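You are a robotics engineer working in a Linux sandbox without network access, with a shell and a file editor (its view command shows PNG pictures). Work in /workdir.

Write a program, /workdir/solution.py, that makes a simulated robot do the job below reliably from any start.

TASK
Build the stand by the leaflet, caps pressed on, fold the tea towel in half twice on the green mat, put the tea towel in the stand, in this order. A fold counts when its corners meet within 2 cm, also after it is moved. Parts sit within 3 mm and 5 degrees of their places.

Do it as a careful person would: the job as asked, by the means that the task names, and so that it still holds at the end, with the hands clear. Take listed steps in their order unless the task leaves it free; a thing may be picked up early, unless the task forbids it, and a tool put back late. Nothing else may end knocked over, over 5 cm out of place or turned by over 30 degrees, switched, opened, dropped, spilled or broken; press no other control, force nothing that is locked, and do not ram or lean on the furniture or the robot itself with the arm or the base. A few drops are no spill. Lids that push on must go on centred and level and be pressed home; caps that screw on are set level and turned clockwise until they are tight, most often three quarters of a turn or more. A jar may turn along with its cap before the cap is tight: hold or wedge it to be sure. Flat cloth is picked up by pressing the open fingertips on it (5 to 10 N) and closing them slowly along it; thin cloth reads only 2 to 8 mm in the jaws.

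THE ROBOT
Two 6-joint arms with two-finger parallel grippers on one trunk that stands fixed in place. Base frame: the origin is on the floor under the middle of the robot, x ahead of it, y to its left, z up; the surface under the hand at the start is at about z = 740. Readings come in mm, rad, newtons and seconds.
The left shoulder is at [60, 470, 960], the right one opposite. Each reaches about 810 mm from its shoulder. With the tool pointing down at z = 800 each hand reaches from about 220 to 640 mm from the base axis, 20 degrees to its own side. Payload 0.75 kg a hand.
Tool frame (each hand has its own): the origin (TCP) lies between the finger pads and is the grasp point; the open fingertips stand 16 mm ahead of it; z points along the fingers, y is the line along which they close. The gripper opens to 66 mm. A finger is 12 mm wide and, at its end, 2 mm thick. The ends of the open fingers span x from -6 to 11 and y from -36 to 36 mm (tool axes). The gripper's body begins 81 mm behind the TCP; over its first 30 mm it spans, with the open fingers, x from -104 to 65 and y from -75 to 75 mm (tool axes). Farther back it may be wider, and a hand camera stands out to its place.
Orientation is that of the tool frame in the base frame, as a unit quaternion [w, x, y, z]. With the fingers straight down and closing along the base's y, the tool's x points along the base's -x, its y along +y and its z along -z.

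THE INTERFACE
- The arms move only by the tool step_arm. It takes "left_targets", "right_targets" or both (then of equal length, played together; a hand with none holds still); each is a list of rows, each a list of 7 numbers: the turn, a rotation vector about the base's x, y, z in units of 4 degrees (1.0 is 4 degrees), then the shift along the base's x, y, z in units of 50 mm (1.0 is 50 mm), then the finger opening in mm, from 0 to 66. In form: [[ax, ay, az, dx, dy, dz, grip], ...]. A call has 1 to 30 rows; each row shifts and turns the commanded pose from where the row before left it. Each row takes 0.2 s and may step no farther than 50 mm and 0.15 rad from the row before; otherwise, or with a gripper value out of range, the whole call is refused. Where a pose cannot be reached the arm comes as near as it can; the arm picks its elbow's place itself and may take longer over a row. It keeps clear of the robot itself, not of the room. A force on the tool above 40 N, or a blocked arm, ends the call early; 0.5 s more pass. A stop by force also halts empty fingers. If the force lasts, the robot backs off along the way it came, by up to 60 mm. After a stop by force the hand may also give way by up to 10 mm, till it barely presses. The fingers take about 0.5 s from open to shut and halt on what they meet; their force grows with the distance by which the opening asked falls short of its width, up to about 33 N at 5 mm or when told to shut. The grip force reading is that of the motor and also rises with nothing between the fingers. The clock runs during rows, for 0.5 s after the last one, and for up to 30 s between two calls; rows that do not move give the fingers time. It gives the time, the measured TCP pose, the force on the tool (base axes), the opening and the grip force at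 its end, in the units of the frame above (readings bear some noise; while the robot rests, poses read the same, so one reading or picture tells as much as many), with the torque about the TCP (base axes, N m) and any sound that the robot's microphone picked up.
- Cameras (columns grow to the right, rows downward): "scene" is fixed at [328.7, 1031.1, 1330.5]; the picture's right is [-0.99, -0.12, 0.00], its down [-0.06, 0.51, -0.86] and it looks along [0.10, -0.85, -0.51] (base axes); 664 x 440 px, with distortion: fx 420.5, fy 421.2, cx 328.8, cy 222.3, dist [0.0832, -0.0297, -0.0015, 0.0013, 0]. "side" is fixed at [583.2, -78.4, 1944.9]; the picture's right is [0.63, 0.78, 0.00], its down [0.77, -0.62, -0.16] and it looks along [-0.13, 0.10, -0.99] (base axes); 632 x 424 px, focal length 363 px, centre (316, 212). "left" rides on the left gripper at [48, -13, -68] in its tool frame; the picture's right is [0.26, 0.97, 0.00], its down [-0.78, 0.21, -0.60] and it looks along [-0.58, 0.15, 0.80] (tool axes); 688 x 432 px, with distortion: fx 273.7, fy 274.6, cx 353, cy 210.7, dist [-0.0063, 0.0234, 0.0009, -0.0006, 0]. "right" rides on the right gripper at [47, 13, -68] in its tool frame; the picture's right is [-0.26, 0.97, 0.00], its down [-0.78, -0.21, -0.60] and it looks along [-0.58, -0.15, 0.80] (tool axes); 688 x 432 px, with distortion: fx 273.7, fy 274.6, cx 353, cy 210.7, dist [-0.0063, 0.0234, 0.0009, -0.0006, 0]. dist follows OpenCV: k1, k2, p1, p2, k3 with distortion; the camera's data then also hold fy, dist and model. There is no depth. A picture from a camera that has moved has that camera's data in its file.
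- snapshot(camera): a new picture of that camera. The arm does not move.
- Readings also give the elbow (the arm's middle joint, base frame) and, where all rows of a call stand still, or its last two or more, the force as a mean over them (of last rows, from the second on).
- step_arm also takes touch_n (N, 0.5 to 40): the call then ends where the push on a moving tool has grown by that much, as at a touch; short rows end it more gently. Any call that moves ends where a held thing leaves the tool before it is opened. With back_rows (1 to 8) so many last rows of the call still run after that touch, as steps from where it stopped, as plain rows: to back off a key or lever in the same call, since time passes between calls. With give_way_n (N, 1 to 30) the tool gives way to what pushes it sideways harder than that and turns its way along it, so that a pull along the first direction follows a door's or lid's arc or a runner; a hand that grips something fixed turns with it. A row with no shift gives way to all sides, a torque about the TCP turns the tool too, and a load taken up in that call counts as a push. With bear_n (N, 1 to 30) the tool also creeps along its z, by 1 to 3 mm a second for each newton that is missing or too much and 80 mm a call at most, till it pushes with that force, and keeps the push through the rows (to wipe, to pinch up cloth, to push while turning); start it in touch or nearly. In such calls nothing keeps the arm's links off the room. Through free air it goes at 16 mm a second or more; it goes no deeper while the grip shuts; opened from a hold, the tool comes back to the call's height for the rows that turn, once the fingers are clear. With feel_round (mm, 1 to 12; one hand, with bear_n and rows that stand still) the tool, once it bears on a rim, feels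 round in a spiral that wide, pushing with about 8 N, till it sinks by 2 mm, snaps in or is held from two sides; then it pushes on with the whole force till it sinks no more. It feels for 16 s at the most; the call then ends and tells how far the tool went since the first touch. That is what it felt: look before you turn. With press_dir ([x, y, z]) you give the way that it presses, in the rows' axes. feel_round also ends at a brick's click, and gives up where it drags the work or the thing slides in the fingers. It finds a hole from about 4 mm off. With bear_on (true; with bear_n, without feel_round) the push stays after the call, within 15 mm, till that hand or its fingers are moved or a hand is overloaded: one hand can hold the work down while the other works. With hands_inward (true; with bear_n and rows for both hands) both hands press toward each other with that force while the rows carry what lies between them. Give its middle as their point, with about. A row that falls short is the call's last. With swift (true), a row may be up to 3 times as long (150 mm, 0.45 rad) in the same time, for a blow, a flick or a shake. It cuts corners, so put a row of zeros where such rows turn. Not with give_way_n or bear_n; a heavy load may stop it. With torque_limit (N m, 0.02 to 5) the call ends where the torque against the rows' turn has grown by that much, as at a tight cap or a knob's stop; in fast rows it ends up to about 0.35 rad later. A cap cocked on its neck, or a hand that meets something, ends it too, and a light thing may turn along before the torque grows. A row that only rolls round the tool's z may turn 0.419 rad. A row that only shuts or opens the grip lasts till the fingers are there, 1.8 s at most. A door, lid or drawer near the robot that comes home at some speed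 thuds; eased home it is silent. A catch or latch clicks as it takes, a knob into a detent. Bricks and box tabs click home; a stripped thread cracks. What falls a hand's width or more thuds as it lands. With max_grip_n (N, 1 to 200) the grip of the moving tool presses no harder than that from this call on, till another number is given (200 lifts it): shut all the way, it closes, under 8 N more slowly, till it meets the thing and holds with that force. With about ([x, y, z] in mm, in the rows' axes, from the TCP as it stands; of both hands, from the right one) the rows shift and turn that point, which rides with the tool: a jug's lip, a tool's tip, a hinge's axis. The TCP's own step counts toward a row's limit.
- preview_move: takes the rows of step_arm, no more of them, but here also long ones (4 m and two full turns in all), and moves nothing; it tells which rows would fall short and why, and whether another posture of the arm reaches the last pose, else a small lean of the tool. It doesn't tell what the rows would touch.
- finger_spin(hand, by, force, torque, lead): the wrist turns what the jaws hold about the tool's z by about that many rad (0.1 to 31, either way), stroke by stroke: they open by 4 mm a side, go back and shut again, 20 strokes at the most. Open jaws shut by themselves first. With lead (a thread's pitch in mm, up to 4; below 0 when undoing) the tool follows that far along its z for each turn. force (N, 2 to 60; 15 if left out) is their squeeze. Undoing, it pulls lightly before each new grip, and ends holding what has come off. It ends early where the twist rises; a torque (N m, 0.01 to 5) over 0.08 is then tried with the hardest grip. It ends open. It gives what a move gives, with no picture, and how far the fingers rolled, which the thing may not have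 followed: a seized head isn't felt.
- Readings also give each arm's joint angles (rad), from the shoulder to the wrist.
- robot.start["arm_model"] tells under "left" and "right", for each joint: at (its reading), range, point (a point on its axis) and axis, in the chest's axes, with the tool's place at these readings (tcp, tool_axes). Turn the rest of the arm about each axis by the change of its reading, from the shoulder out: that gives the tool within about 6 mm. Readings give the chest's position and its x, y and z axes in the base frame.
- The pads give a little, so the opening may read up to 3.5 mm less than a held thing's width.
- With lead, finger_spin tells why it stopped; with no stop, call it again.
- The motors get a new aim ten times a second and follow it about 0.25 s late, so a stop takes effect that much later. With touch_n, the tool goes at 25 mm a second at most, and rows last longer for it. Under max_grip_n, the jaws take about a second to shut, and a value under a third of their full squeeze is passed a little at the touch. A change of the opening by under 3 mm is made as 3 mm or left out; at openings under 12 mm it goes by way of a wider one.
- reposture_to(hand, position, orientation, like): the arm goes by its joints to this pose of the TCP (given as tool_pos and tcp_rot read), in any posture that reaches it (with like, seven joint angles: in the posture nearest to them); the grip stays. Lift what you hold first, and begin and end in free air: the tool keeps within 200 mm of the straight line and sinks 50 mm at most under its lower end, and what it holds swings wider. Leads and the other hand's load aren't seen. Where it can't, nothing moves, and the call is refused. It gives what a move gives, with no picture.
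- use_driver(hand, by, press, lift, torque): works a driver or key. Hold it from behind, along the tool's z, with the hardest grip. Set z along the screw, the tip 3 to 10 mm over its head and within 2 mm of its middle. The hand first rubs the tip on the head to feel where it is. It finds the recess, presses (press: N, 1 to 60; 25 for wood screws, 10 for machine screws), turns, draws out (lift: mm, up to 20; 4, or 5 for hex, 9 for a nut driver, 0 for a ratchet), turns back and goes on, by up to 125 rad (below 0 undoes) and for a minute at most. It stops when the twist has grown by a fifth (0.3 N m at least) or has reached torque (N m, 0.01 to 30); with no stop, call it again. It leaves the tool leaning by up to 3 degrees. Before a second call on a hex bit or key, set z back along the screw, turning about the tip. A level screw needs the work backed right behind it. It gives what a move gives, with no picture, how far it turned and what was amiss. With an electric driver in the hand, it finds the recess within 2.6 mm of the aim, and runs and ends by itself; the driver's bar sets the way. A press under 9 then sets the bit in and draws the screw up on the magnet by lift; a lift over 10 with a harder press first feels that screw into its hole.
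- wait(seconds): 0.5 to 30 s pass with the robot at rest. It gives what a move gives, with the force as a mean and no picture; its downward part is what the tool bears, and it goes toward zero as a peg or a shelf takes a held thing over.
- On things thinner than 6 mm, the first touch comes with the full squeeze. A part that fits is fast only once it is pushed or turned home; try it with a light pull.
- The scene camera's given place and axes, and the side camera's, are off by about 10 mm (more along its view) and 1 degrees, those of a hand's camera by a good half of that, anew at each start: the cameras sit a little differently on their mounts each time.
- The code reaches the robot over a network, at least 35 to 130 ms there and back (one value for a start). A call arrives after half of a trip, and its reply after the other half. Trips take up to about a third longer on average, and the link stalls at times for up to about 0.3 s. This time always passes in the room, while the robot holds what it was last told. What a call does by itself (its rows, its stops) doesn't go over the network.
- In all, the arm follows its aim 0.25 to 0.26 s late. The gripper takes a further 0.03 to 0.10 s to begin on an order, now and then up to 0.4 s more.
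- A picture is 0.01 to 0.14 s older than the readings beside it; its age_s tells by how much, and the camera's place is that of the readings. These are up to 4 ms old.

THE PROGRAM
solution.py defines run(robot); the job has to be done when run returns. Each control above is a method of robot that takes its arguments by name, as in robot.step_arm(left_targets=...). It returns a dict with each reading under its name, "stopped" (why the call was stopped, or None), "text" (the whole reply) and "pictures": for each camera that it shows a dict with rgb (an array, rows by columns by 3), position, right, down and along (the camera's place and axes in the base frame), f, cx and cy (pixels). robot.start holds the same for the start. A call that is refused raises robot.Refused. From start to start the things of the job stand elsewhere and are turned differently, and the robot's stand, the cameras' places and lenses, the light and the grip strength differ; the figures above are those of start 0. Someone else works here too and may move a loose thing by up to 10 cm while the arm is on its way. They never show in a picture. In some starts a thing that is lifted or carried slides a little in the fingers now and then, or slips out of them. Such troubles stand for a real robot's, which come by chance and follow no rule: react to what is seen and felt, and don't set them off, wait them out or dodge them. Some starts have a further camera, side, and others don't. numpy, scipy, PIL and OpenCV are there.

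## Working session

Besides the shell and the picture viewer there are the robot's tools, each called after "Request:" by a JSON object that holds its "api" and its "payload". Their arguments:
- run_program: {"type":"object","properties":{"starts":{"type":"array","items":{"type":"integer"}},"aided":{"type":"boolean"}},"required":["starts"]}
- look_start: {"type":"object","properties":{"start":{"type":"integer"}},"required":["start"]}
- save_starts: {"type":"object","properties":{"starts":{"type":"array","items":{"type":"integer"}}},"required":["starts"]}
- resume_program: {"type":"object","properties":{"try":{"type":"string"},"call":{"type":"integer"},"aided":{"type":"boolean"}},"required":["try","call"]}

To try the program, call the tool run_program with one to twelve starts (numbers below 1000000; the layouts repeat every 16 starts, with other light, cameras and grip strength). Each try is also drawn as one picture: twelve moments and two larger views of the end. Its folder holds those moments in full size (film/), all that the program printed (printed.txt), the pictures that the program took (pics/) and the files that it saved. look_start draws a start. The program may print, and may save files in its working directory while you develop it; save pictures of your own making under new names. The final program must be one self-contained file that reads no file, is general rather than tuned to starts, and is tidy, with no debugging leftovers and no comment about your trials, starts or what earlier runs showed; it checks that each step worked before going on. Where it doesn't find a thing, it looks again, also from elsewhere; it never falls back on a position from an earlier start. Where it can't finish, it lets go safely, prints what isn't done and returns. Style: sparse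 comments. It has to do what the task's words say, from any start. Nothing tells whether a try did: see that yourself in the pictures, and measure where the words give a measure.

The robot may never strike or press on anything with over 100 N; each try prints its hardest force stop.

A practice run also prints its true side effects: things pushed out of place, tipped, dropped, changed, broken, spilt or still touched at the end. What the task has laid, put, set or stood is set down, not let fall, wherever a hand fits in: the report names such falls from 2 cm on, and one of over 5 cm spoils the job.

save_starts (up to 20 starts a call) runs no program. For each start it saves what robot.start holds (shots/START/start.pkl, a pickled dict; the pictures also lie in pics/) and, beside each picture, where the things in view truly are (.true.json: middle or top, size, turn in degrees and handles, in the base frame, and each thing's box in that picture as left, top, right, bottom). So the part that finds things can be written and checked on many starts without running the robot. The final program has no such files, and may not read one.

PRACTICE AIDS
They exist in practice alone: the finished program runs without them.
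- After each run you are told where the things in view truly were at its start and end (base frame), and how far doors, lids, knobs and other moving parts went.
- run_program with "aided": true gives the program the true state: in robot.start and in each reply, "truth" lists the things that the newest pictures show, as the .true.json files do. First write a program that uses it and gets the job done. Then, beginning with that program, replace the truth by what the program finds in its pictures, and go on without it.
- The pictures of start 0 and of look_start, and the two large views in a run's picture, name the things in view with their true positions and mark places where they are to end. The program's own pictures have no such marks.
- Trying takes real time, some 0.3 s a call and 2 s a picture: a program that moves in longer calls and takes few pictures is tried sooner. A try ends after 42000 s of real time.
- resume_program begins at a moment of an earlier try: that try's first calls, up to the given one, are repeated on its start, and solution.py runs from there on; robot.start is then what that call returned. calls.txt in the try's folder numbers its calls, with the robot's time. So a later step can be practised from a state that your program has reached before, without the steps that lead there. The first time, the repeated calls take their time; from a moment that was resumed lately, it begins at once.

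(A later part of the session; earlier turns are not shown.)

Request:
{"api": "run_program", "payload": {"starts": [337,338,339,340,341,342,343,344,345,347,348,352], "aided": true}}

```text
start 337: the program ran to its end; ended at 1965 s after 1178 calls; force stops 0; side effects: none; picture: runs/158_start337/film.png
truly, at the start (base frame, mm): stand middle [416.0, -447.0, 779.0], turned -88.0 degrees; long slat middle [296.0, 313.0, 755.0], turned -88.0 degrees; long slat middle [339.0, 314.0, 755.0], turned -88.0 degrees; long slat middle [381.0, 316.0, 755.0], turned -88.0 degrees; long slat middle [424.0, 317.0, 755.0], turned -88.0 degrees; short slat middle [466.0, 358.0, 755.0], turned -88.0 degrees; short slat middle [746.0, 321.0, 745.0], turned 77.0 degrees; short slat middle [554.0, 219.0, 755.0], turned -89.0 degrees; short slat middle [638.0, 433.0, 745.0], turned -80.0 degrees; price board middle [416.0, -447.0, 778.0], turned -88.0 degrees; dowel cap middle [470.0, 206.0, 759.0], turned -132.0 degrees; dowel cap middle [596.0, 245.0, 759.0], turned -10.0 degrees; tea towel middle [420.0, -58.0, 741.0], its own corners [[224.0, 101.0, 741.0], [339.0, -283.0, 741.0], [607.0, -213.0, 741.0], [492.0, 171.0, 740.0]], 100% lying open; green mat top [435.0, -70.0, 740.0], turned -90.0 degrees; stand top [416.0, -447.0, 752.0], turned -88.0 degrees; slat board middle [446.0, 317.0, 745.0], turned -88.0 degrees
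truly, at the end (base frame, mm): stand middle [406.0, -445.0, 779.0], turned -87.0 degrees; long slat middle [412.0, -545.0, 757.0], turned -177.0 degrees; long slat middle [400.0, -345.0, 757.0], turned -176.0 degrees; long slat middle [412.0, -546.0, 779.0], turned -177.0 degrees; long slat middle [400.0, -345.0, 779.0], turned -176.0 degrees; short slat middle [535.0, -438.0, 768.0], turned -87.0 degrees; short slat middle [276.0, -452.0, 790.0], turned 93.0 degrees; short slat middle [276.0, -453.0, 768.0], turned -86.0 degrees; short slat middle [536.0, -438.0, 790.0], turned -87.0 degrees; price board middle [536.0, -438.0, 822.0], turned -87.0 degrees; dowel cap middle [282.0, -553.0, 806.0], turned 124.0 degrees; dowel cap middle [270.0, -353.0, 806.0], turned -75.0 degrees; tea towel middle [413.0, -453.0, 757.0], its own corners [[306.0, -397.0, 753.0], [318.0, -396.0, 764.0], [314.0, -395.0, 757.0], [316.0, -404.0, 755.0]], 25% lying open; green mat top [435.0, -70.0, 740.0], turned -90.0 degrees; stand top [406.0, -445.0, 752.0], turned -87.0 degrees; slat board middle [444.0, 315.0, 744.0], turned -89.0 degrees

start 338: the program ran to its end; ended at 2028 s after 1239 calls; force stops 0; side effects: none; picture: runs/158_start338/film.png
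truly, at the start (base frame, mm): stand middle [503.0, -452.0, 779.0], turned -92.0 degrees; long slat middle [317.0, 219.0, 754.0], turned 80.0 degrees; long slat middle [376.0, 346.0, 754.0], turned -91.0 degrees; long slat middle [419.0, 346.0, 754.0], turned -91.0 degrees; long slat middle [462.0, 345.0, 754.0], turned -91.0 degrees; short slat middle [505.0, 384.0, 754.0], turned -91.0 degrees; short slat middle [548.0, 384.0, 754.0], turned -91.0 degrees; short slat middle [628.0, 419.0, 754.0], turned -96.0 degrees; short slat middle [716.0, 313.0, 745.0], turned 92.0 degrees; price board middle [503.0, -452.0, 778.0], turned -92.0 degrees; dowel cap middle [547.0, 194.0, 758.0], turned 164.0 degrees; dowel cap middle [609.0, 207.0, 758.0], turned 115.0 degrees; tea towel middle [490.0, -91.0, 741.0], its own corners [[287.0, 60.0, 741.0], [418.0, -320.0, 741.0], [683.0, -240.0, 745.0], [553.0, 140.0, 741.0]], 100% lying open; green mat top [485.0, -70.0, 740.0], turned -90.0 degrees; stand top [503.0, -452.0, 752.0], turned -92.0 degrees; slat board middle [483.0, 345.0, 744.0], turned -91.0 degrees
truly, at the end (base frame, mm): stand middle [501.0, -453.0, 779.0], turned -92.0 degrees; long slat middle [504.0, -353.0, 757.0], turned -2.0 degrees; long slat middle [499.0, -553.0, 757.0], turned 178.0 degrees; long slat middle [498.0, -554.0, 779.0], turned 178.0 degrees; long slat middle [505.0, -353.0, 779.0], turned 178.0 degrees; short slat middle [631.0, -457.0, 768.0], turned -92.0 degrees; short slat middle [372.0, -449.0, 768.0], turned -92.0 degrees; short slat middle [631.0, -457.0, 790.0], turned -92.0 degrees; short slat middle [372.0, -450.0, 790.0], turned 88.0 degrees; price board middle [630.0, -457.0, 822.0], turned -92.0 degrees; dowel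 cap middle [368.0, -549.0, 806.0], turned 74.0 degrees; dowel cap middle [374.0, -349.0, 806.0], turned 59.0 degrees; tea towel middle [565.0, -461.0, 764.0], its own corners [[482.0, -382.0, 753.0], [513.0, -383.0, 770.0], [495.0, -378.0, 758.0], [493.0, -388.0, 755.0]], 21% lying open; green mat top [485.0, -70.0, 740.0], turned -90.0 degrees; stand top [501.0, -453.0, 752.0], turned -92.0 degrees; slat board middle [483.0, 345.0, 744.0], turned -91.0 degrees
Stopped at tidying it there: the layers of the towel do not lie on each other. Not done: tidying it there, final.

start 339: the program ran to its end; ended at 1921 s after 1112 calls; force stops 0; side effects: none; picture: runs/158_start339/film.png
truly, at the start (base frame, mm): stand middle [405.0, -316.0, 779.0], turned -94.0 degrees; long slat middle [285.0, 445.0, 754.0], turned -90.0 degrees; long slat middle [328.0, 445.0, 754.0], turned -90.0 degrees; long slat middle [370.0, 445.0, 754.0], turned -90.0 degrees; long slat middle [413.0, 445.0, 754.0], turned -90.0 degrees; short slat middle [456.0, 485.0, 754.0], turned -90.0 degrees; short slat middle [499.0, 485.0, 754.0], turned -90.0 degrees; short slat middle [542.0, 485.0, 754.0], turned -90.0 degrees; short slat middle [620.0, 514.0, 751.0], turned -103.0 degrees; price board middle [405.0, -316.0, 778.0], turned -94.0 degrees; dowel cap middle [459.0, 288.0, 758.0], turned 162.0 degrees; dowel cap middle [674.0, 353.0, 749.0], turned -136.0 degrees; tea towel middle [377.0, 69.0, 740.0], its own corners [[295.0, 304.0, 760.0], [210.0, -77.0, 705.0], [453.0, -161.0, 741.0], [559.0, 225.0, 741.0]], 100% lying open; green mat top [435.0, 30.0, 740.0], turned -90.0 degrees; stand top [405.0, -316.0, 752.0], turned -94.0 degrees
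truly, at the end (base frame, mm): stand middle [398.0, -318.0, 779.0], turned -94.0 degrees; long slat middle [393.0, -418.0, 757.0], turned 176.0 degrees; long slat middle [405.0, -219.0, 757.0], turned 176.0 degrees; long slat middle [393.0, -419.0, 779.0], turned 176.0 degrees; long slat middle [405.0, -218.0, 779.0], turned 176.0 degrees; short slat middle [528.0, -327.0, 768.0], turned -94.0 degrees; short slat middle [269.0, -310.0, 768.0], turned -94.0 degrees; short slat middle [528.0, -327.0, 790.0], turned -93.0 degrees; short slat middle [268.0, -309.0, 790.0], turned 86.0 degrees; price board middle [528.0, -326.0, 822.0], turned -94.0 degrees; dowel cap middle [262.0, -410.0, 806.0], turned 87.0 degrees; dowel cap middle [275.0, -210.0, 806.0], turned 168.0 degrees; tea towel middle [406.0, -325.0, 758.0], its own corners [[312.0, -258.0, 753.0], [321.0, -250.0, 762.0], [318.0, -251.0, 756.0], [321.0, -262.0, 755.0]], 25% lying open; green mat top [435.0, 30.0, 740.0], turned -90.0 degrees; stand top [398.0, -318.0, 752.0], turned -94.0 degrees; slat board middle [435.0, 445.0, 744.0], turned -90.0 degrees

start 340: the program ran to its end; ended at 1944 s after 1165 calls; force stops 0; side effects: none; picture: runs/158_start340/film.png
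truly, at the start (base frame, mm): stand middle [430.0, -313.0, 779.0], turned -94.0 degrees; long slat middle [283.0, 462.0, 754.0], turned -87.0 degrees; long slat middle [326.0, 464.0, 754.0], turned -87.0 degrees; long slat middle [368.0, 467.0, 754.0], turned -87.0 degrees; long slat middle [411.0, 469.0, 754.0], turned -87.0 degrees; short slat middle [452.0, 511.0, 754.0], turned -87.0 degrees; short slat middle [494.0, 514.0, 754.0], turned -87.0 degrees; short slat middle [537.0, 516.0, 754.0], turned -87.0 degrees; short slat middle [580.0, 518.0, 754.0], turned -87.0 degrees; price board middle [430.0, -313.0, 778.0], turned -94.0 degrees; dowel cap middle [518.0, 356.0, 758.0], turned 86.0 degrees; dowel cap middle [741.0, 383.0, 749.0], turned -113.0 degrees; tea towel middle [420.0, 69.0, 741.0], its own corners [[259.0, 263.0, 741.0], [296.0, -135.0, 741.0], [572.0, -121.0, 741.0], [535.0, 279.0, 741.0]], 100% lying open; green mat top [435.0, 30.0, 740.0], turned -90.0 degrees; stand top [430.0, -313.0, 752.0], turned -94.0 degrees; slat board middle [433.0, 470.0, 744.0], turned -87.0 degrees
truly, at the end (base frame, mm): stand middle [417.0, -309.0, 779.0], turned -92.0 degrees; long slat middle [413.0, -409.0, 757.0], turned 178.0 degrees; long slat middle [421.0, -209.0, 757.0], turned 178.0 degrees; long slat middle [413.0, -409.0, 779.0], turned 178.0 degrees; long slat middle [420.0, -209.0, 779.0], turned 178.0 degrees; short slat middle [547.0, -315.0, 768.0], turned -92.0 degrees; short slat middle [287.0, -303.0, 768.0], turned -92.0 degrees; short slat middle [547.0, -314.0, 790.0], turned -92.0 degrees; short slat middle [286.0, -303.0, 790.0], turned -92.0 degrees; price board middle [547.0, -314.0, 822.0], turned -92.0 degrees; dowel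 cap middle [283.0, -404.0, 806.0], turned 4.0 degrees; dowel cap middle [291.0, -204.0, 806.0], turned -172.0 degrees; tea towel middle [422.0, -315.0, 757.0], its own corners [[329.0, -251.0, 753.0], [339.0, -240.0, 764.0], [329.0, -244.0, 757.0], [335.0, -252.0, 755.0]], 26% lying open; green mat top [435.0, 30.0, 740.0], turned -90.0 degrees; stand top [417.0, -309.0, 752.0], turned -92.0 degrees; slat board middle [433.0, 470.0, 744.0], turned -87.0 degrees

start 341: the program ran to its end; ended at 1962 s after 1198 calls; force stops 1, the hardest at 45 N; side effects: none; picture: runs/158_start341/film.png
truly, at the start (base frame, mm): stand middle [500.0, -488.0, 779.0], turned -97.0 degrees; long slat middle [338.0, 315.0, 754.0], turned -89.0 degrees; long slat middle [380.0, 316.0, 754.0], turned -89.0 degrees; long slat middle [423.0, 316.0, 754.0], turned -89.0 degrees; long slat middle [466.0, 317.0, 754.0], turned -89.0 degrees; short slat middle [508.0, 357.0, 754.0], turned -89.0 degrees; short slat middle [551.0, 358.0, 754.0], turned -89.0 degrees; short slat middle [594.0, 358.0, 754.0], turned -89.0 degrees; short slat middle [723.0, 323.0, 751.0], turned 159.0 degrees; price board middle [500.0, -488.0, 778.0], turned -97.0 degrees; dowel cap middle [534.0, 192.0, 758.0], turned -89.0 degrees; dowel cap middle [708.0, 175.0, 749.0], turned 138.0 degrees; tea towel middle [446.0, -78.0, 741.0], its own corners [[371.0, 160.0, 753.0], [257.0, -220.0, 727.0], [515.0, -311.0, 741.0], [633.0, 72.0, 741.0]], 100% lying open; green mat top [485.0, -120.0, 740.0], turned -90.0 degrees; stand top [500.0, -488.0, 752.0], turned -97.0 degrees; slat board middle [488.0, 317.0, 744.0], turned -89.0 degrees
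truly, at the end (base frame, mm): stand middle [497.0, -488.0, 779.0], turned -97.0 degrees; long slat middle [485.0, -587.0, 757.0], turned 173.0 degrees; long slat middle [510.0, -388.0, 757.0], turned 173.0 degrees; long slat middle [486.0, -587.0, 779.0], turned 173.0 degrees; long slat middle [510.0, -388.0, 779.0], turned 173.0 degrees; short slat middle [626.0, -503.0, 768.0], turned -97.0 degrees; short slat middle [367.0, -473.0, 768.0], turned -97.0 degrees; short slat middle [627.0, -504.0, 790.0], turned -97.0 degrees; short slat middle [368.0, -473.0, 790.0], turned 83.0 degrees; price board middle [625.0, -504.0, 822.0], turned -97.0 degrees; dowel cap middle [356.0, -571.0, 806.0], turned 175.0 degrees; dowel cap middle [380.0, -373.0, 806.0], turned 66.0 degrees; tea towel middle [499.0, -496.0, 757.0], its own corners [[412.0, -413.0, 753.0], [422.0, -418.0, 767.0], [416.0, -415.0, 757.0], [416.0, -426.0, 755.0]], 26% lying open; green mat top [485.0, -120.0, 740.0], turned -90.0 degrees; stand top [497.0, -488.0, 752.0], turned -97.0 degrees; slat board middle [488.0, 317.0, 744.0], turned -89.0 degrees

start 342: the program ran to its end; ended at 1907 s after 1132 calls; force stops 0; side effects: none; picture: runs/158_start342/film.png
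truly, at the start (base frame, mm): stand middle [431.0, -323.0, 779.0], turned -76.0 degrees; long slat middle [296.0, 456.0, 754.0], turned -89.0 degrees; long slat middle [339.0, 457.0, 754.0], turned -89.0 degrees; long slat middle [382.0, 378.0, 754.0], turned 90.0 degrees; long slat middle [424.0, 458.0, 754.0], turned -89.0 degrees; short slat middle [467.0, 499.0, 754.0], turned -89.0 degrees; short slat middle [513.0, 545.0, 754.0], turned 90.0 degrees; short slat middle [552.0, 500.0, 754.0], turned -89.0 degrees; short slat middle [674.0, 524.0, 745.0], turned 80.0 degrees; price board middle [431.0, -323.0, 778.0], turned -76.0 degrees; dowel cap middle [503.0, 283.0, 751.0], turned 13.0 degrees; dowel cap middle [606.0, 349.0, 758.0], turned -93.0 degrees; tea towel middle [361.0, 25.0, 740.0], its own corners [[247.0, 251.0, 741.0], [213.0, -147.0, 708.0], [467.0, -194.0, 741.0], [520.0, 204.0, 741.0]], 100% lying open; green mat top [435.0, 30.0, 740.0], turned -90.0 degrees; stand top [431.0, -323.0, 752.0], turned -76.0 degrees; slat board middle [446.0, 459.0, 744.0], turned -89.0 degrees
truly, at the end (base frame, mm): stand middle [419.0, -324.0, 779.0], turned -74.0 degrees; long slat middle [448.0, -419.0, 757.0], turned -163.0 degrees; long slat middle [392.0, -227.0, 757.0], turned -164.0 degrees; long slat middle [448.0, -420.0, 779.0], turned 16.0 degrees; long slat middle [392.0, -227.0, 779.0], turned -164.0 degrees; short slat middle [545.0, -286.0, 768.0], turned -74.0 degrees; short slat middle [295.0, -360.0, 768.0], turned 106.0 degrees; short slat middle [545.0, -286.0, 790.0], turned -74.0 degrees; short slat middle [294.0, -360.0, 790.0], turned 106.0 degrees; price board middle [545.0, -287.0, 822.0], turned -74.0 degrees; dowel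 cap middle [323.0, -456.0, 806.0], turned 28.0 degrees; dowel cap middle [266.0, -264.0, 806.0], turned -147.0 degrees; tea towel middle [424.0, -328.0, 758.0], its own corners [[312.0, -292.0, 753.0], [323.0, -292.0, 764.0], [316.0, -291.0, 758.0], [315.0, -298.0, 755.0]], 25% lying open; green mat top [435.0, 30.0, 740.0], turned -90.0 degrees; stand top [419.0, -324.0, 752.0], turned -74.0 degrees; slat board middle [446.0, 459.0, 744.0], turned -89.0 degrees

start 343: the program ran to its end; ended at 1740 s after 1020 calls; force stops 0; side effects: none; picture: runs/158_start343/film.png
truly, at the start (base frame, mm): stand middle [449.0, -460.0, 779.0], turned -70.0 degrees; long slat middle [282.0, 308.0, 754.0], turned -89.0 degrees; long slat middle [325.0, 309.0, 754.0], turned -89.0 degrees; long slat middle [368.0, 309.0, 754.0], turned -89.0 degrees; long slat middle [411.0, 310.0, 754.0], turned -89.0 degrees; short slat middle [453.0, 350.0, 754.0], turned -89.0 degrees; short slat middle [496.0, 351.0, 754.0], turned -89.0 degrees; short slat middle [539.0, 351.0, 754.0], turned -89.0 degrees; short slat middle [745.0, 324.0, 745.0], turned -96.0 degrees; price board middle [449.0, -460.0, 778.0], turned -70.0 degrees; dowel cap middle [508.0, 181.0, 758.0], turned -2.0 degrees; dowel cap middle [688.0, 157.0, 749.0], turned 123.0 degrees; tea towel middle [411.0, -118.0, 741.0], its own corners [[320.0, 117.0, 741.0], [229.0, -273.0, 741.0], [496.0, -346.0, 741.0], [588.0, 44.0, 741.0]], 100% lying open; green mat top [435.0, -120.0, 740.0], turned -90.0 degrees; stand top [449.0, -460.0, 752.0], turned -70.0 degrees; slat board middle [432.0, 310.0, 744.0], turned -89.0 degrees
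truly, at the end (base frame, mm): stand middle [428.0, -461.0, 779.0], turned -64.0 degrees; long slat middle [471.0, -551.0, 757.0], turned -154.0 degrees; long slat middle [385.0, -371.0, 757.0], turned -154.0 degrees; long slat middle [471.0, -552.0, 779.0], turned -154.0 degrees; long slat middle [385.0, -371.0, 779.0], turned -154.0 degrees; short slat middle [545.0, -405.0, 768.0], turned 116.0 degrees; short slat middle [311.0, -516.0, 768.0], turned 116.0 degrees; short slat middle [546.0, -405.0, 790.0], turned 116.0 degrees; short slat middle [309.0, -517.0, 790.0], turned 116.0 degrees; price board middle [545.0, -405.0, 822.0], turned -64.0 degrees; dowel cap middle [354.0, -607.0, 806.0], turned -105.0 degrees; dowel cap middle [267.0, -427.0, 806.0], turned 47.0 degrees; tea towel middle [429.0, -461.0, 758.0], its own corners [[313.0, -441.0, 753.0], [324.0, -442.0, 767.0], [320.0, -440.0, 758.0], [317.0, -439.0, 755.0]], 26% lying open; green mat top [435.0, -120.0, 740.0], turned -90.0 degrees; stand top [428.0, -461.0, 752.0], turned -64.0 degrees; slat board middle [432.0, 310.0, 744.0], turned -89.0 degrees

start 344: the program ran to its end; ended at 2424 s after 1486 calls; force stops 0; side effects: none; picture: runs/158_start344/film.png
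truly, at the start (base frame, mm): stand middle [429.0, -386.0, 779.0], turned -69.0 degrees; long slat middle [285.0, 395.0, 754.0], turned -90.0 degrees; long slat middle [328.0, 395.0, 754.0], turned -90.0 degrees; long slat middle [731.0, 381.0, 745.0], turned 57.0 degrees; long slat middle [413.0, 395.0, 754.0], turned -90.0 degrees; short slat middle [456.0, 435.0, 754.0], turned -90.0 degrees; short slat middle [500.0, 463.0, 754.0], turned -95.0 degrees; short slat middle [542.0, 435.0, 754.0], turned -90.0 degrees; short slat middle [584.0, 435.0, 754.0], turned -90.0 degrees; price board middle [429.0, -386.0, 778.0], turned -69.0 degrees; dowel cap middle [480.0, 270.0, 758.0], turned -90.0 degrees; dowel cap middle [523.0, 274.0, 758.0], turned 10.0 degrees; tea towel middle [408.0, -51.0, 741.0], its own corners [[208.0, 103.0, 737.0], [332.0, -278.0, 741.0], [599.0, -202.0, 741.0], [474.0, 179.0, 741.0]], 100% lying open; green mat top [435.0, -20.0, 740.0], turned -90.0 degrees; stand top [429.0, -386.0, 752.0], turned -69.0 degrees
truly, at the end (base frame, mm): stand middle [417.0, -387.0, 779.0], turned -68.0 degrees; long slat middle [455.0, -479.0, 757.0], turned -158.0 degrees; long slat middle [380.0, -294.0, 757.0], turned -158.0 degrees; long slat middle [454.0, -480.0, 779.0], turned -158.0 degrees; long slat middle [380.0, -294.0, 779.0], turned -158.0 degrees; short slat middle [538.0, -338.0, 768.0], turned -68.0 degrees; short slat middle [297.0, -435.0, 768.0], turned -68.0 degrees; short slat middle [538.0, -338.0, 790.0], turned -68.0 degrees; short slat middle [295.0, -435.0, 790.0], turned -68.0 degrees; price board middle [537.0, -339.0, 822.0], turned -68.0 degrees; dowel cap middle [334.0, -528.0, 806.0], turned 174.0 degrees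; dowel cap middle [259.0, -343.0, 806.0], turned -42.0 degrees; tea towel middle [424.0, -392.0, 757.0], its own corners [[307.0, -366.0, 753.0], [319.0, -364.0, 763.0], [314.0, -360.0, 758.0], [316.0, -368.0, 755.0]], 26% lying open; green mat top [435.0, -20.0, 740.0], turned -90.0 degrees; stand top [417.0, -387.0, 752.0], turned -68.0 degrees; slat board middle [435.0, 395.0, 744.0], turned -90.0 degrees

start 345: the program ran to its end; ended at 1656 s after 977 calls; force stops 0; side effects: none; picture: runs/158_start345/film.png
truly, at the start (base frame, mm): stand middle [501.0, -383.0, 779.0], turned -77.0 degrees; long slat middle [338.0, 394.0, 754.0], turned -93.0 degrees; long slat middle [381.0, 392.0, 754.0], turned -93.0 degrees; long slat middle [423.0, 390.0, 754.0], turned -93.0 degrees; long slat middle [466.0, 388.0, 754.0], turned -93.0 degrees; short slat middle [511.0, 426.0, 754.0], turned -93.0 degrees; short slat middle [754.0, 363.0, 745.0], turned 103.0 degrees; short slat middle [596.0, 421.0, 754.0], turned -93.0 degrees; short slat middle [639.0, 419.0, 754.0], turned -93.0 degrees; price board middle [501.0, -383.0, 778.0], turned -77.0 degrees; dowel cap middle [548.0, 357.0, 758.0], turned 177.0 degrees; dowel cap middle [642.0, 241.0, 758.0], turned -170.0 degrees; tea towel middle [525.0, -4.0, 741.0], its own corners [[364.0, 190.0, 741.0], [401.0, -208.0, 741.0], [677.0, -194.0, 741.0], [640.0, 206.0, 741.0]], 100% lying open; green mat top [485.0, -20.0, 740.0], turned -90.0 degrees; stand top [501.0, -383.0, 752.0], turned -77.0 degrees
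truly, at the end (base frame, mm): stand middle [496.0, -384.0, 779.0], turned -75.0 degrees; long slat middle [523.0, -480.0, 757.0], turned -165.0 degrees; long slat middle [470.0, -287.0, 757.0], turned -164.0 degrees; long slat middle [522.0, -481.0, 779.0], turned -165.0 degrees; long slat middle [470.0, -287.0, 779.0], turned -165.0 degrees; short slat middle [621.0, -351.0, 768.0], turned -75.0 degrees; short slat middle [370.0, -418.0, 790.0], turned 105.0 degrees; short slat middle [370.0, -418.0, 768.0], turned -75.0 degrees; short slat middle [621.0, -350.0, 790.0], turned -75.0 degrees; price board middle [621.0, -350.0, 822.0], turned -75.0 degrees; dowel cap middle [344.0, -322.0, 806.0], turned 112.0 degrees; dowel cap middle [397.0, -515.0, 806.0], turned 97.0 degrees; tea towel middle [510.0, -393.0, 758.0], its own corners [[402.0, -364.0, 753.0], [403.0, -360.0, 759.0], [398.0, -347.0, 756.0], [405.0, -363.0, 755.0]], 27% lying open; green mat top [485.0, -20.0, 740.0], turned -90.0 degrees; stand top [496.0, -384.0, 752.0], turned -75.0 degrees; slat board middle [488.0, 387.0, 744.0], turned -93.0 degrees

start 347: the program ran to its end; ended at 2459 s after 1433 calls; force stops 0; side effects: none; picture: runs/158_start347/film.png
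truly, at the start (base frame, mm): stand middle [446.0, -311.0, 779.0], turned -92.0 degrees; long slat middle [307.0, 431.0, 754.0], turned -80.0 degrees; long slat middle [349.0, 439.0, 754.0], turned -80.0 degrees; long slat middle [391.0, 447.0, 754.0], turned -80.0 degrees; long slat middle [433.0, 455.0, 754.0], turned -80.0 degrees; short slat middle [468.0, 502.0, 754.0], turned -80.0 degrees; short slat middle [510.0, 510.0, 754.0], turned -80.0 degrees; short slat middle [552.0, 517.0, 754.0], turned -80.0 degrees; short slat middle [639.0, 470.0, 751.0], turned -72.0 degrees; price board middle [446.0, -311.0, 778.0], turned -92.0 degrees; dowel cap middle [578.0, 361.0, 758.0], turned 63.0 degrees; dowel cap middle [614.0, 301.0, 749.0], turned -111.0 degrees; tea towel middle [456.0, 2.0, 741.0], its own corners [[274.0, 176.0, 741.0], [357.0, -210.0, 762.0], [629.0, -169.0, 741.0], [547.0, 223.0, 741.0]], 100% lying open; green mat top [435.0, 30.0, 740.0], turned -90.0 degrees; stand top [446.0, -311.0, 752.0], turned -92.0 degrees; slat board middle [454.0, 459.0, 744.0], turned -80.0 degrees
truly, at the end (base frame, mm): stand middle [431.0, -307.0, 779.0], turned -89.0 degrees; long slat middle [433.0, -406.0, 757.0], turned -179.0 degrees; long slat middle [430.0, -206.0, 757.0], turned -179.0 degrees; long slat middle [432.0, -407.0, 779.0], turned -179.0 degrees; long slat middle [430.0, -206.0, 779.0], turned -179.0 degrees; short slat middle [561.0, -305.0, 768.0], turned -89.0 degrees; short slat middle [300.0, -309.0, 768.0], turned -89.0 degrees; short slat middle [300.0, -309.0, 790.0], turned -89.0 degrees; short slat middle [562.0, -306.0, 790.0], turned -89.0 degrees; price board middle [562.0, -306.0, 822.0], turned -89.0 degrees;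 dowel cap middle [300.0, -208.0, 806.0], turned 3.0 degrees; dowel cap middle [302.0, -408.0, 806.0], turned 163.0 degrees; tea towel middle [436.0, -315.0, 758.0], its own corners [[336.0, -253.0, 753.0], [350.0, -252.0, 763.0], [341.0, -253.0, 759.0], [340.0, -251.0, 755.0]], 27% lying open; green mat top [435.0, 30.0, 740.0], turned -90.0 degrees; stand top [431.0, -307.0, 752.0], turned -89.0 degrees; slat board middle [454.0, 459.0, 744.0], turned -80.0 degrees

start 348: the program ran to its end; ended at 1742 s after 1067 calls; force stops 0; side effects: none; picture: runs/158_start348/film.png
truly, at the start (base frame, mm): stand middle [481.0, -457.0, 779.0], turned -79.0 degrees; long slat middle [315.0, 302.0, 745.0], turned 96.0 degrees; long slat middle [391.0, 348.0, 754.0], turned -82.0 degrees; long slat middle [434.0, 354.0, 754.0], turned -82.0 degrees; long slat middle [476.0, 360.0, 754.0], turned -82.0 degrees; short slat middle [513.0, 406.0, 754.0], turned -82.0 degrees; short slat middle [555.0, 412.0, 754.0], turned -82.0 degrees; short slat middle [597.0, 418.0, 754.0], turned -82.0 degrees; short slat middle [680.0, 393.0, 751.0], turned -69.0 degrees; price board middle [481.0, -457.0, 778.0], turned -79.0 degrees; dowel cap middle [575.0, 238.0, 758.0], turned -51.0 degrees; dowel cap middle [651.0, 239.0, 758.0], turned 46.0 degrees; tea towel middle [481.0, -37.0, 741.0], its own corners [[408.0, 201.0, 757.0], [288.0, -178.0, 741.0], [550.0, -270.0, 741.0], [668.0, 111.0, 741.0]], 100% lying open; green mat top [485.0, -70.0, 740.0], turned -90.0 degrees; stand top [481.0, -457.0, 752.0], turned -79.0 degrees; slat board middle [497.0, 363.0, 744.0], turned -82.0 degrees
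truly, at the end (base frame, mm): stand middle [465.0, -455.0, 779.0], turned -77.0 degrees; long slat middle [489.0, -553.0, 757.0], turned 13.0 degrees; long slat middle [444.0, -358.0, 757.0], turned -167.0 degrees; long slat middle [489.0, -552.0, 779.0], turned -167.0 degrees; long slat middle [443.0, -357.0, 779.0], turned -167.0 degrees; short slat middle [592.0, -426.0, 768.0], turned -77.0 degrees; short slat middle [338.0, -484.0, 768.0], turned -77.0 degrees; short slat middle [593.0, -426.0, 790.0], turned -77.0 degrees; short slat middle [338.0, -484.0, 790.0], turned 103.0 degrees; price board middle [593.0, -426.0, 822.0], turned -77.0 degrees; dowel cap middle [361.0, -582.0, 806.0], turned -152.0 degrees; dowel cap middle [316.0, -387.0, 806.0], turned -20.0 degrees; tea towel middle [470.0, -457.0, 758.0], its own corners [[359.0, -413.0, 753.0], [371.0, -416.0, 764.0], [367.0, -415.0, 758.0], [365.0, -414.0, 755.0]], 26% lying open; green mat top [485.0, -70.0, 740.0], turned -90.0 degrees; stand top [465.0, -455.0, 752.0], turned -77.0 degrees; slat board middle [497.0, 363.0, 744.0], turned -82.0 degrees

start 352: the program ran to its end; ended at 1873 s after 1069 calls; force stops 0; side effects: none; picture: runs/158_start352/film.png
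truly, at the start (base frame, mm): stand middle [499.0, -344.0, 779.0], turned -98.0 degrees; long slat middle [328.0, 432.0, 754.0], turned -87.0 degrees; long slat middle [371.0, 435.0, 754.0], turned -87.0 degrees; long slat middle [414.0, 437.0, 754.0], turned -87.0 degrees; long slat middle [457.0, 440.0, 754.0], turned -87.0 degrees; short slat middle [497.0, 482.0, 754.0], turned -87.0 degrees; short slat middle [540.0, 484.0, 754.0], turned -87.0 degrees; short slat middle [583.0, 486.0, 754.0], turned -87.0 degrees; short slat middle [628.0, 520.0, 754.0], turned 86.0 degrees; price board middle [499.0, -344.0, 778.0], turned -98.0 degrees; dowel cap middle [514.0, 295.0, 758.0], turned -160.0 degrees; dowel cap middle [628.0, 310.0, 758.0], turned -46.0 degrees; tea towel middle [433.0, 32.0, 741.0], its own corners [[327.0, 261.0, 741.0], [262.0, -134.0, 733.0], [532.0, -190.0, 741.0], [599.0, 205.0, 741.0]], 100% lying open; green mat top [485.0, 30.0, 740.0], turned -90.0 degrees; stand top [499.0, -344.0, 752.0], turned -98.0 degrees; slat board middle [478.0, 441.0, 744.0], turned -87.0 degrees
truly, at the end (base frame, mm): stand middle [495.0, -345.0, 779.0], turned -96.0 degrees; long slat middle [485.0, -444.0, 757.0], turned 174.0 degrees; long slat middle [507.0, -244.0, 757.0], turned 174.0 degrees; long slat middle [485.0, -444.0, 779.0], turned 174.0 degrees; long slat middle [507.0, -244.0, 779.0], turned 174.0 degrees; short slat middle [625.0, -358.0, 768.0], turned -96.0 degrees; short slat middle [365.0, -331.0, 768.0], turned -96.0 degrees; short slat middle [624.0, -358.0, 790.0], turned -96.0 degrees; short slat middle [365.0, -330.0, 790.0], turned 84.0 degrees; price board middle [624.0, -359.0, 822.0], turned -96.0 degrees; dowel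 cap middle [355.0, -430.0, 806.0], turned 122.0 degrees; dowel cap middle [376.0, -231.0, 806.0], turned -102.0 degrees; tea towel middle [504.0, -353.0, 758.0], its own corners [[414.0, -288.0, 753.0], [422.0, -277.0, 762.0], [415.0, -275.0, 758.0], [415.0, -286.0, 754.0]], 27% lying open; green mat top [485.0, 30.0, 740.0], turned -90.0 degrees; stand top [495.0, -345.0, 752.0], turned -96.0 degrees; slat board middle [478.0, 441.0, 744.0], turned -87.0 degrees
```

```bash
cd /workdir/dev; python3 t103.py done,jogged,stowed,final 158 | cut -c1-200; python3 t142.py right 158 | cut -c1-260; for s in ../runs/158_*; do echo -n "${s: -3}: "; grep -a -E "^TROUBLE|STOP" $s/log.txt | sed 's/TROUBLE [0-9]*//' | cut -c1-90 | sort | uniq -c | tr '\n' ';'; echo; done
```

```text
337 |s  -1   6   1 e  -5  -9 -21 z 9 w23:41 |s  -0   7   3 e  -3  -5  -9 z11 w15:41 |s  -0   6   9 e -14  -8 -17 z11 w22:41 |s  -7   2   1 e -10  -8 -12 z11 w16:41
338 |s   1   7  -0 e  -3  -8 -15 z17 w23:41 |s   1   7  -3 e  -2  -4  -7 z18 w20:41 |s  -5   6   3 e -11 -13 -31 z18 w36:41 |
339 |s   1   0   1 e   0  -2 -23 z10 w25:41 |s   2   1   0 e  -2  -2 -11 z11 w16:41 |s  -6   5   6 e -12 -10 -20 z12 w24:41 |s  -3   8   9 e  -9  -5  -8 z 9 w15:41
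340 |s   3   7   6 e  -7  -8 -33 z 9 w35:41 |s   1   5   6 e  -4  -1 -12 z11 w17:41 |s  -1  -1   4 e  -9 -11 -27 z16 w31:41 |s  -0   7  12 e  -6   1  -8 z11 w18:41
341 |s   2   8  -3 e  -1  -2 -14 z15 w21:41 |s   1   7  -4 e  -0  -0  -5 z14 w16:43 |s -12  -4 -13 e  -6  -4 -16 z14 w25:41 |s -12  -1  -3 e  -6  -4 -11 z14 w18:41
342 |s   0   9  -0 e   2  -3 -19 z 7 w22:42 |s  -3   7  -3 e   2   4   3 z 9 w11:43 |s  -9  -5 -15 e  -4  -8 -16 z11 w24:41 |s  -7   0  -3 e  -1  -4 -11 z11 w16:41
343 |s   4   9   1 e  -5 -11 -27 z 9 w29:41 |s   3  11   5 e  -1  -3  -7 z13 w16:41 |s  -1  -4  -8 e  -6  -8 -23 z15 w28:41 |s   1  -1  -5 e  -4  -7 -10 z14 w18:41
344 |s   2   8   5 e  -3 -12 -34 z 9 w36:41 |s  -0   8   1 e  -2  -4  -6 z 8 w11:31 |s  -7   1  -3 e -10 -12 -21 z 9 w23:41 |s  -5   4  -2 e  -8  -9 -12 z10 w16:41
345 |s   5  15  -0 e  -3 -10 -10 z 5 w18:31 |s   4  14   1 e  -0   1   1 z 5 w14:31 |s  -0  17   0 e  -5  -4  -9 z 5 w18:31 |s   0  17   4 e  -3   0  -2 z 6 w18:31
347 |s   6   4   0 e  -6  -4 -19 z 9 w21:41 |s   5   2  -1 e  -4   0  -9 z11 w14:41 |s   2  -9  -8 e  -7  -8 -26 z12 w30:41 |s   2   0   1 e  -4  -5 -14 z10 w17:41
348 |s   3   3  -3 e  -3 -13 -27 z10 w29:41 |s   2   3  -4 e  -0  -1  -3 z 9 w10:42 |s  -3  -8 -18 e  -7 -13 -20 z 1 w27:41 |s  -2  -3  -5 e  -6  -8 -11 z11 w17:41
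352 |s   6  17   8 e   0   3 -15 z 8 w21:43 |s   6  17   9 e  -1   6   1 z 9 w18:31 |s   2  12  -3 e  -2  -0 -10 z10 w19:43 |s   2  13  12 e  -1   1  -6 z 9 w16:41
337  [14 m0|0,-11,-10,-19] <-3 z1.3> [4 m11|14,4,6,2]
338  [54 m0|0,-11,-13,-31] [56 m-7|-8,-20,-21,-39] [inf m15|-18,-29,-31,-49] [inf m13|-29,-40,-42,-59] [inf m16|-33,-44,-47,-64] [inf m14|-35,-45,-48,-65] [inf m16|-36,-47,-49,-67] [inf m-11|-61,-73,-74,-92]
339  [14 m0|0,-12,-10,-19] <-3 z2.2> [6 m10|9,-1,4,1]
340  [20 m0|0,-8,-5,-23] <-3 z1.5> [14 m3|2,-7,-4,-15] <-3 z3.6> [8 m16|14,8,15,6]
341  [10 m0|0,-6,-5,-17] <1 z2.5> [26 m15|-1,-7,-6,-17] <-2 z2.0> [4 m4|4,-2,0,-6]
342  [12 m0|0,-4,-8,-16] <3 z0.0> [14 m1|1,-2,-9,-16] <0 z1.7> [6 m16|17,16,13,6]
343  [16 m0|0,-6,-8,-22] <-0 z0.7> [10 m1|2,-4,-7,-14] <-1 z0.0> [8 m16|17,14,12,4] <-1 z1.3> [2 m30|33,28,26,23]
344  [16 m0|0,-10,-12,-21] <-2 z0.7> [10 m2|3,-6,-8,-13] <-1 z1.6> [4 m12|15,7,6,3]
345  [6 m0|0,-5,-4,-9] <-3 z2.8> [0 m7|6,3,6,4]
347  [22 m0|0,-7,-9,-26] <1 z1.2> [22 m0|-0,-6,-10,-26] <-2 z1.5> [14 m3|-0,-6,-9,-19] <-1 z3.8> [8 m15|18,14,13,4]
348  [18 m0|0,-8,-14,-22] <3 z0.8> [18 m4|1,-8,-13,-20] <-3 z-0.2> [14 m6|5,-2,-9,-12] <-2 z4.6> [6 m19|21,15,13,9]
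352  [8 m0|0,-2,-1,-11] <-1 z0.3> [10 m1|1,-2,-3,-13] <-5 z1.9> [4 m6|5,5,7,-1]
337:       1    STOP out of reach ["right hand out of reach, approached as far as the arm can: row 1 (r;      1    STOP stopped in row 18 (right hand): the held thing left the tool; the commanded pose i;      2    STOP stopped in row 3 (right hand): it sank and bears again, or is held from two sides;;      1    STOP stopped in row 7 (right hand): the held thing left the tool; the commanded pose is;      2    STOP stopped in row 9 (left hand): the held thing left the tool; the commanded pose is ;      1    STOP stopped in row 9 (right hand): the held thing left the tool; the commanded pose is;      1  a move was stopped: stopped in row 18 (right hand): the held thing left the tool; the com;      1  a move was stopped: stopped in row 7 (right hand): the held thing left the tool; the comm;
338:       1    STOP stopped in row 1 (left hand): the held thing left the tool; the commanded pose is ;      1    STOP stopped in row 11 (right hand): the held thing left the tool; the commanded pose i;      1    STOP stopped in row 15 (right hand): the held thing left the tool; the commanded pose i;      2    STOP stopped in row 3 (right hand): it sank and bears again, or is held from two sides;;      8  the layers of the towel do not lie on each other | match_again even_out measure_layers;
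339:       1    STOP stopped in row 1 (left hand): the held thing left the tool; the commanded pose is ;      1    STOP stopped in row 14 (right hand): the held thing left the tool; the commanded pose i;      1    STOP stopped in row 25 (right hand): the held thing left the tool; the commanded pose i;      1    STOP stopped in row 3 (right hand): it sank and bears again, or is held from two sides;;      1    STOP stopped in row 9 (right hand): the held thing left the tool; the commanded pose is;
340:       3    STOP stopped in row 1 (left hand): the held thing left the tool; the commanded pose is ;      1    STOP stopped in row 1 (right hand): the held thing left the tool; the commanded pose is;      1    STOP stopped in row 3 (right hand): it sank and bears again, or is held from two sides;;      1    STOP stopped in row 5 (left hand): the held thing left the tool; the commanded pose is ;      2    STOP stopped in row 9 (left hand): the held thing left the tool; the commanded pose is ;      1    STOP stopped in row 9 (right hand): the held thing left the tool; the commanded pose is;      1  a move was stopped: stopped in row 5 (left hand): the held thing left the tool; the comma;
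341:       1    STOP stopped in row 1 (left hand): the held thing left the tool; the commanded pose is ;      1    STOP stopped in row 3 (left hand): the force on the tool passed its limit at 45 N (the ;      2    STOP stopped in row 3 (right hand): it sank and bears again, or is held from two sides;;      1    STOP stopped in row 5 (right hand): the held thing left the tool; the commanded pose is;      1    STOP stopped in row 9 (left hand): the held thing left the tool; the commanded pose is ;      1    STOP stopped in row 9 (right hand): the held thing left the tool; the commanded pose is;      1  a move was stopped: stopped in row 5 (right hand): the held thing left the tool; the comm;      1  the left hand missed a long slat | add fetch_and_mount pass_slat hand_over take;
342:       2    STOP stopped in row 1 (left hand): the held thing left the tool; the commanded pose is ;      1    STOP stopped in row 1 (right hand): the held thing left the tool; the commanded pose is;      2    STOP stopped in row 3 (right hand): it sank and bears again, or is held from two sides;;      1    STOP stopped in row 6 (left hand): the held thing left the tool; the commanded pose is ;      1    STOP stopped in row 9 (right hand): the held thing left the tool; the commanded pose is;      1  a move was stopped: stopped in row 6 (left hand): the held thing left the tool; the comma;      1  the left hand missed a short slat | add fetch_and_mount pass_slat hand_over take;
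343:       1    STOP stopped in row 1 (left hand): the held thing left the tool; the commanded pose is ;      1    STOP stopped in row 1 (right hand): the held thing left the tool; the commanded pose is;      2    STOP stopped in row 3 (right hand): it sank and bears again, or is held from two sides;;      2    STOP stopped in row 9 (left hand): the held thing left the tool; the commanded pose is ;      1    STOP stopped in row 9 (right hand): the held thing left the tool; the commanded pose is;
344:       2    STOP stopped in row 1 (left hand): the held thing left the tool; the commanded pose is ;      1    STOP stopped in row 3 (right hand): it sank and bears again, or is held from two sides;;      1    STOP stopped in row 7 (left hand): the held thing left the tool; the commanded pose is ;      1    STOP stopped in row 9 (left hand): the held thing left the tool; the commanded pose is ;      2    STOP stopped in row 9 (right hand): the held thing left the tool; the commanded pose is;      1  a move was stopped: stopped in row 7 (left hand): the held thing left the tool; the comma;      1  a move was stopped: stopped in row 9 (right hand): the held thing left the tool; the comm;
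345:       2    STOP stopped in row 3 (right hand): it sank and bears again, or is held from two sides;;      1    STOP stopped in row 9 (right hand): the held thing left the tool; the commanded pose is;      1  the left hand missed a long slat | add fetch_and_mount pass_slat hand_over take;
347:       2    STOP stopped in row 3 (right hand): it sank and bears again, or is held from two sides;;      2    STOP stopped in row 6 (right hand): the held thing left the tool; the commanded pose is;      1    STOP stopped in row 7 (left hand): the held thing left the tool; the commanded pose is ;      1    STOP stopped in row 9 (left hand): the held thing left the tool; the commanded pose is ;      3    STOP stopped in row 9 (right hand): the held thing left the tool; the commanded pose is;      1  a cap or its dowel is not where it was | add_cap set_cap over_dowel;      2  a move was stopped: stopped in row 6 (right hand): the held thing left the tool; the comm;      1  a move was stopped: stopped in row 7 (left hand): the held thing left the tool; the comma;
348:       2    STOP stopped in row 1 (left hand): the held thing left the tool; the commanded pose is ;      2    STOP stopped in row 3 (right hand): it sank and bears again, or is held from two sides;;
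352:       1    STOP stopped in row 2 (right hand): the held thing left the tool; the commanded pose is;      2    STOP stopped in row 9 (left hand): the held thing left the tool; the commanded pose is ;      1    STOP stopped in row 9 (right hand): the held thing left the tool; the commanded pose is;
```

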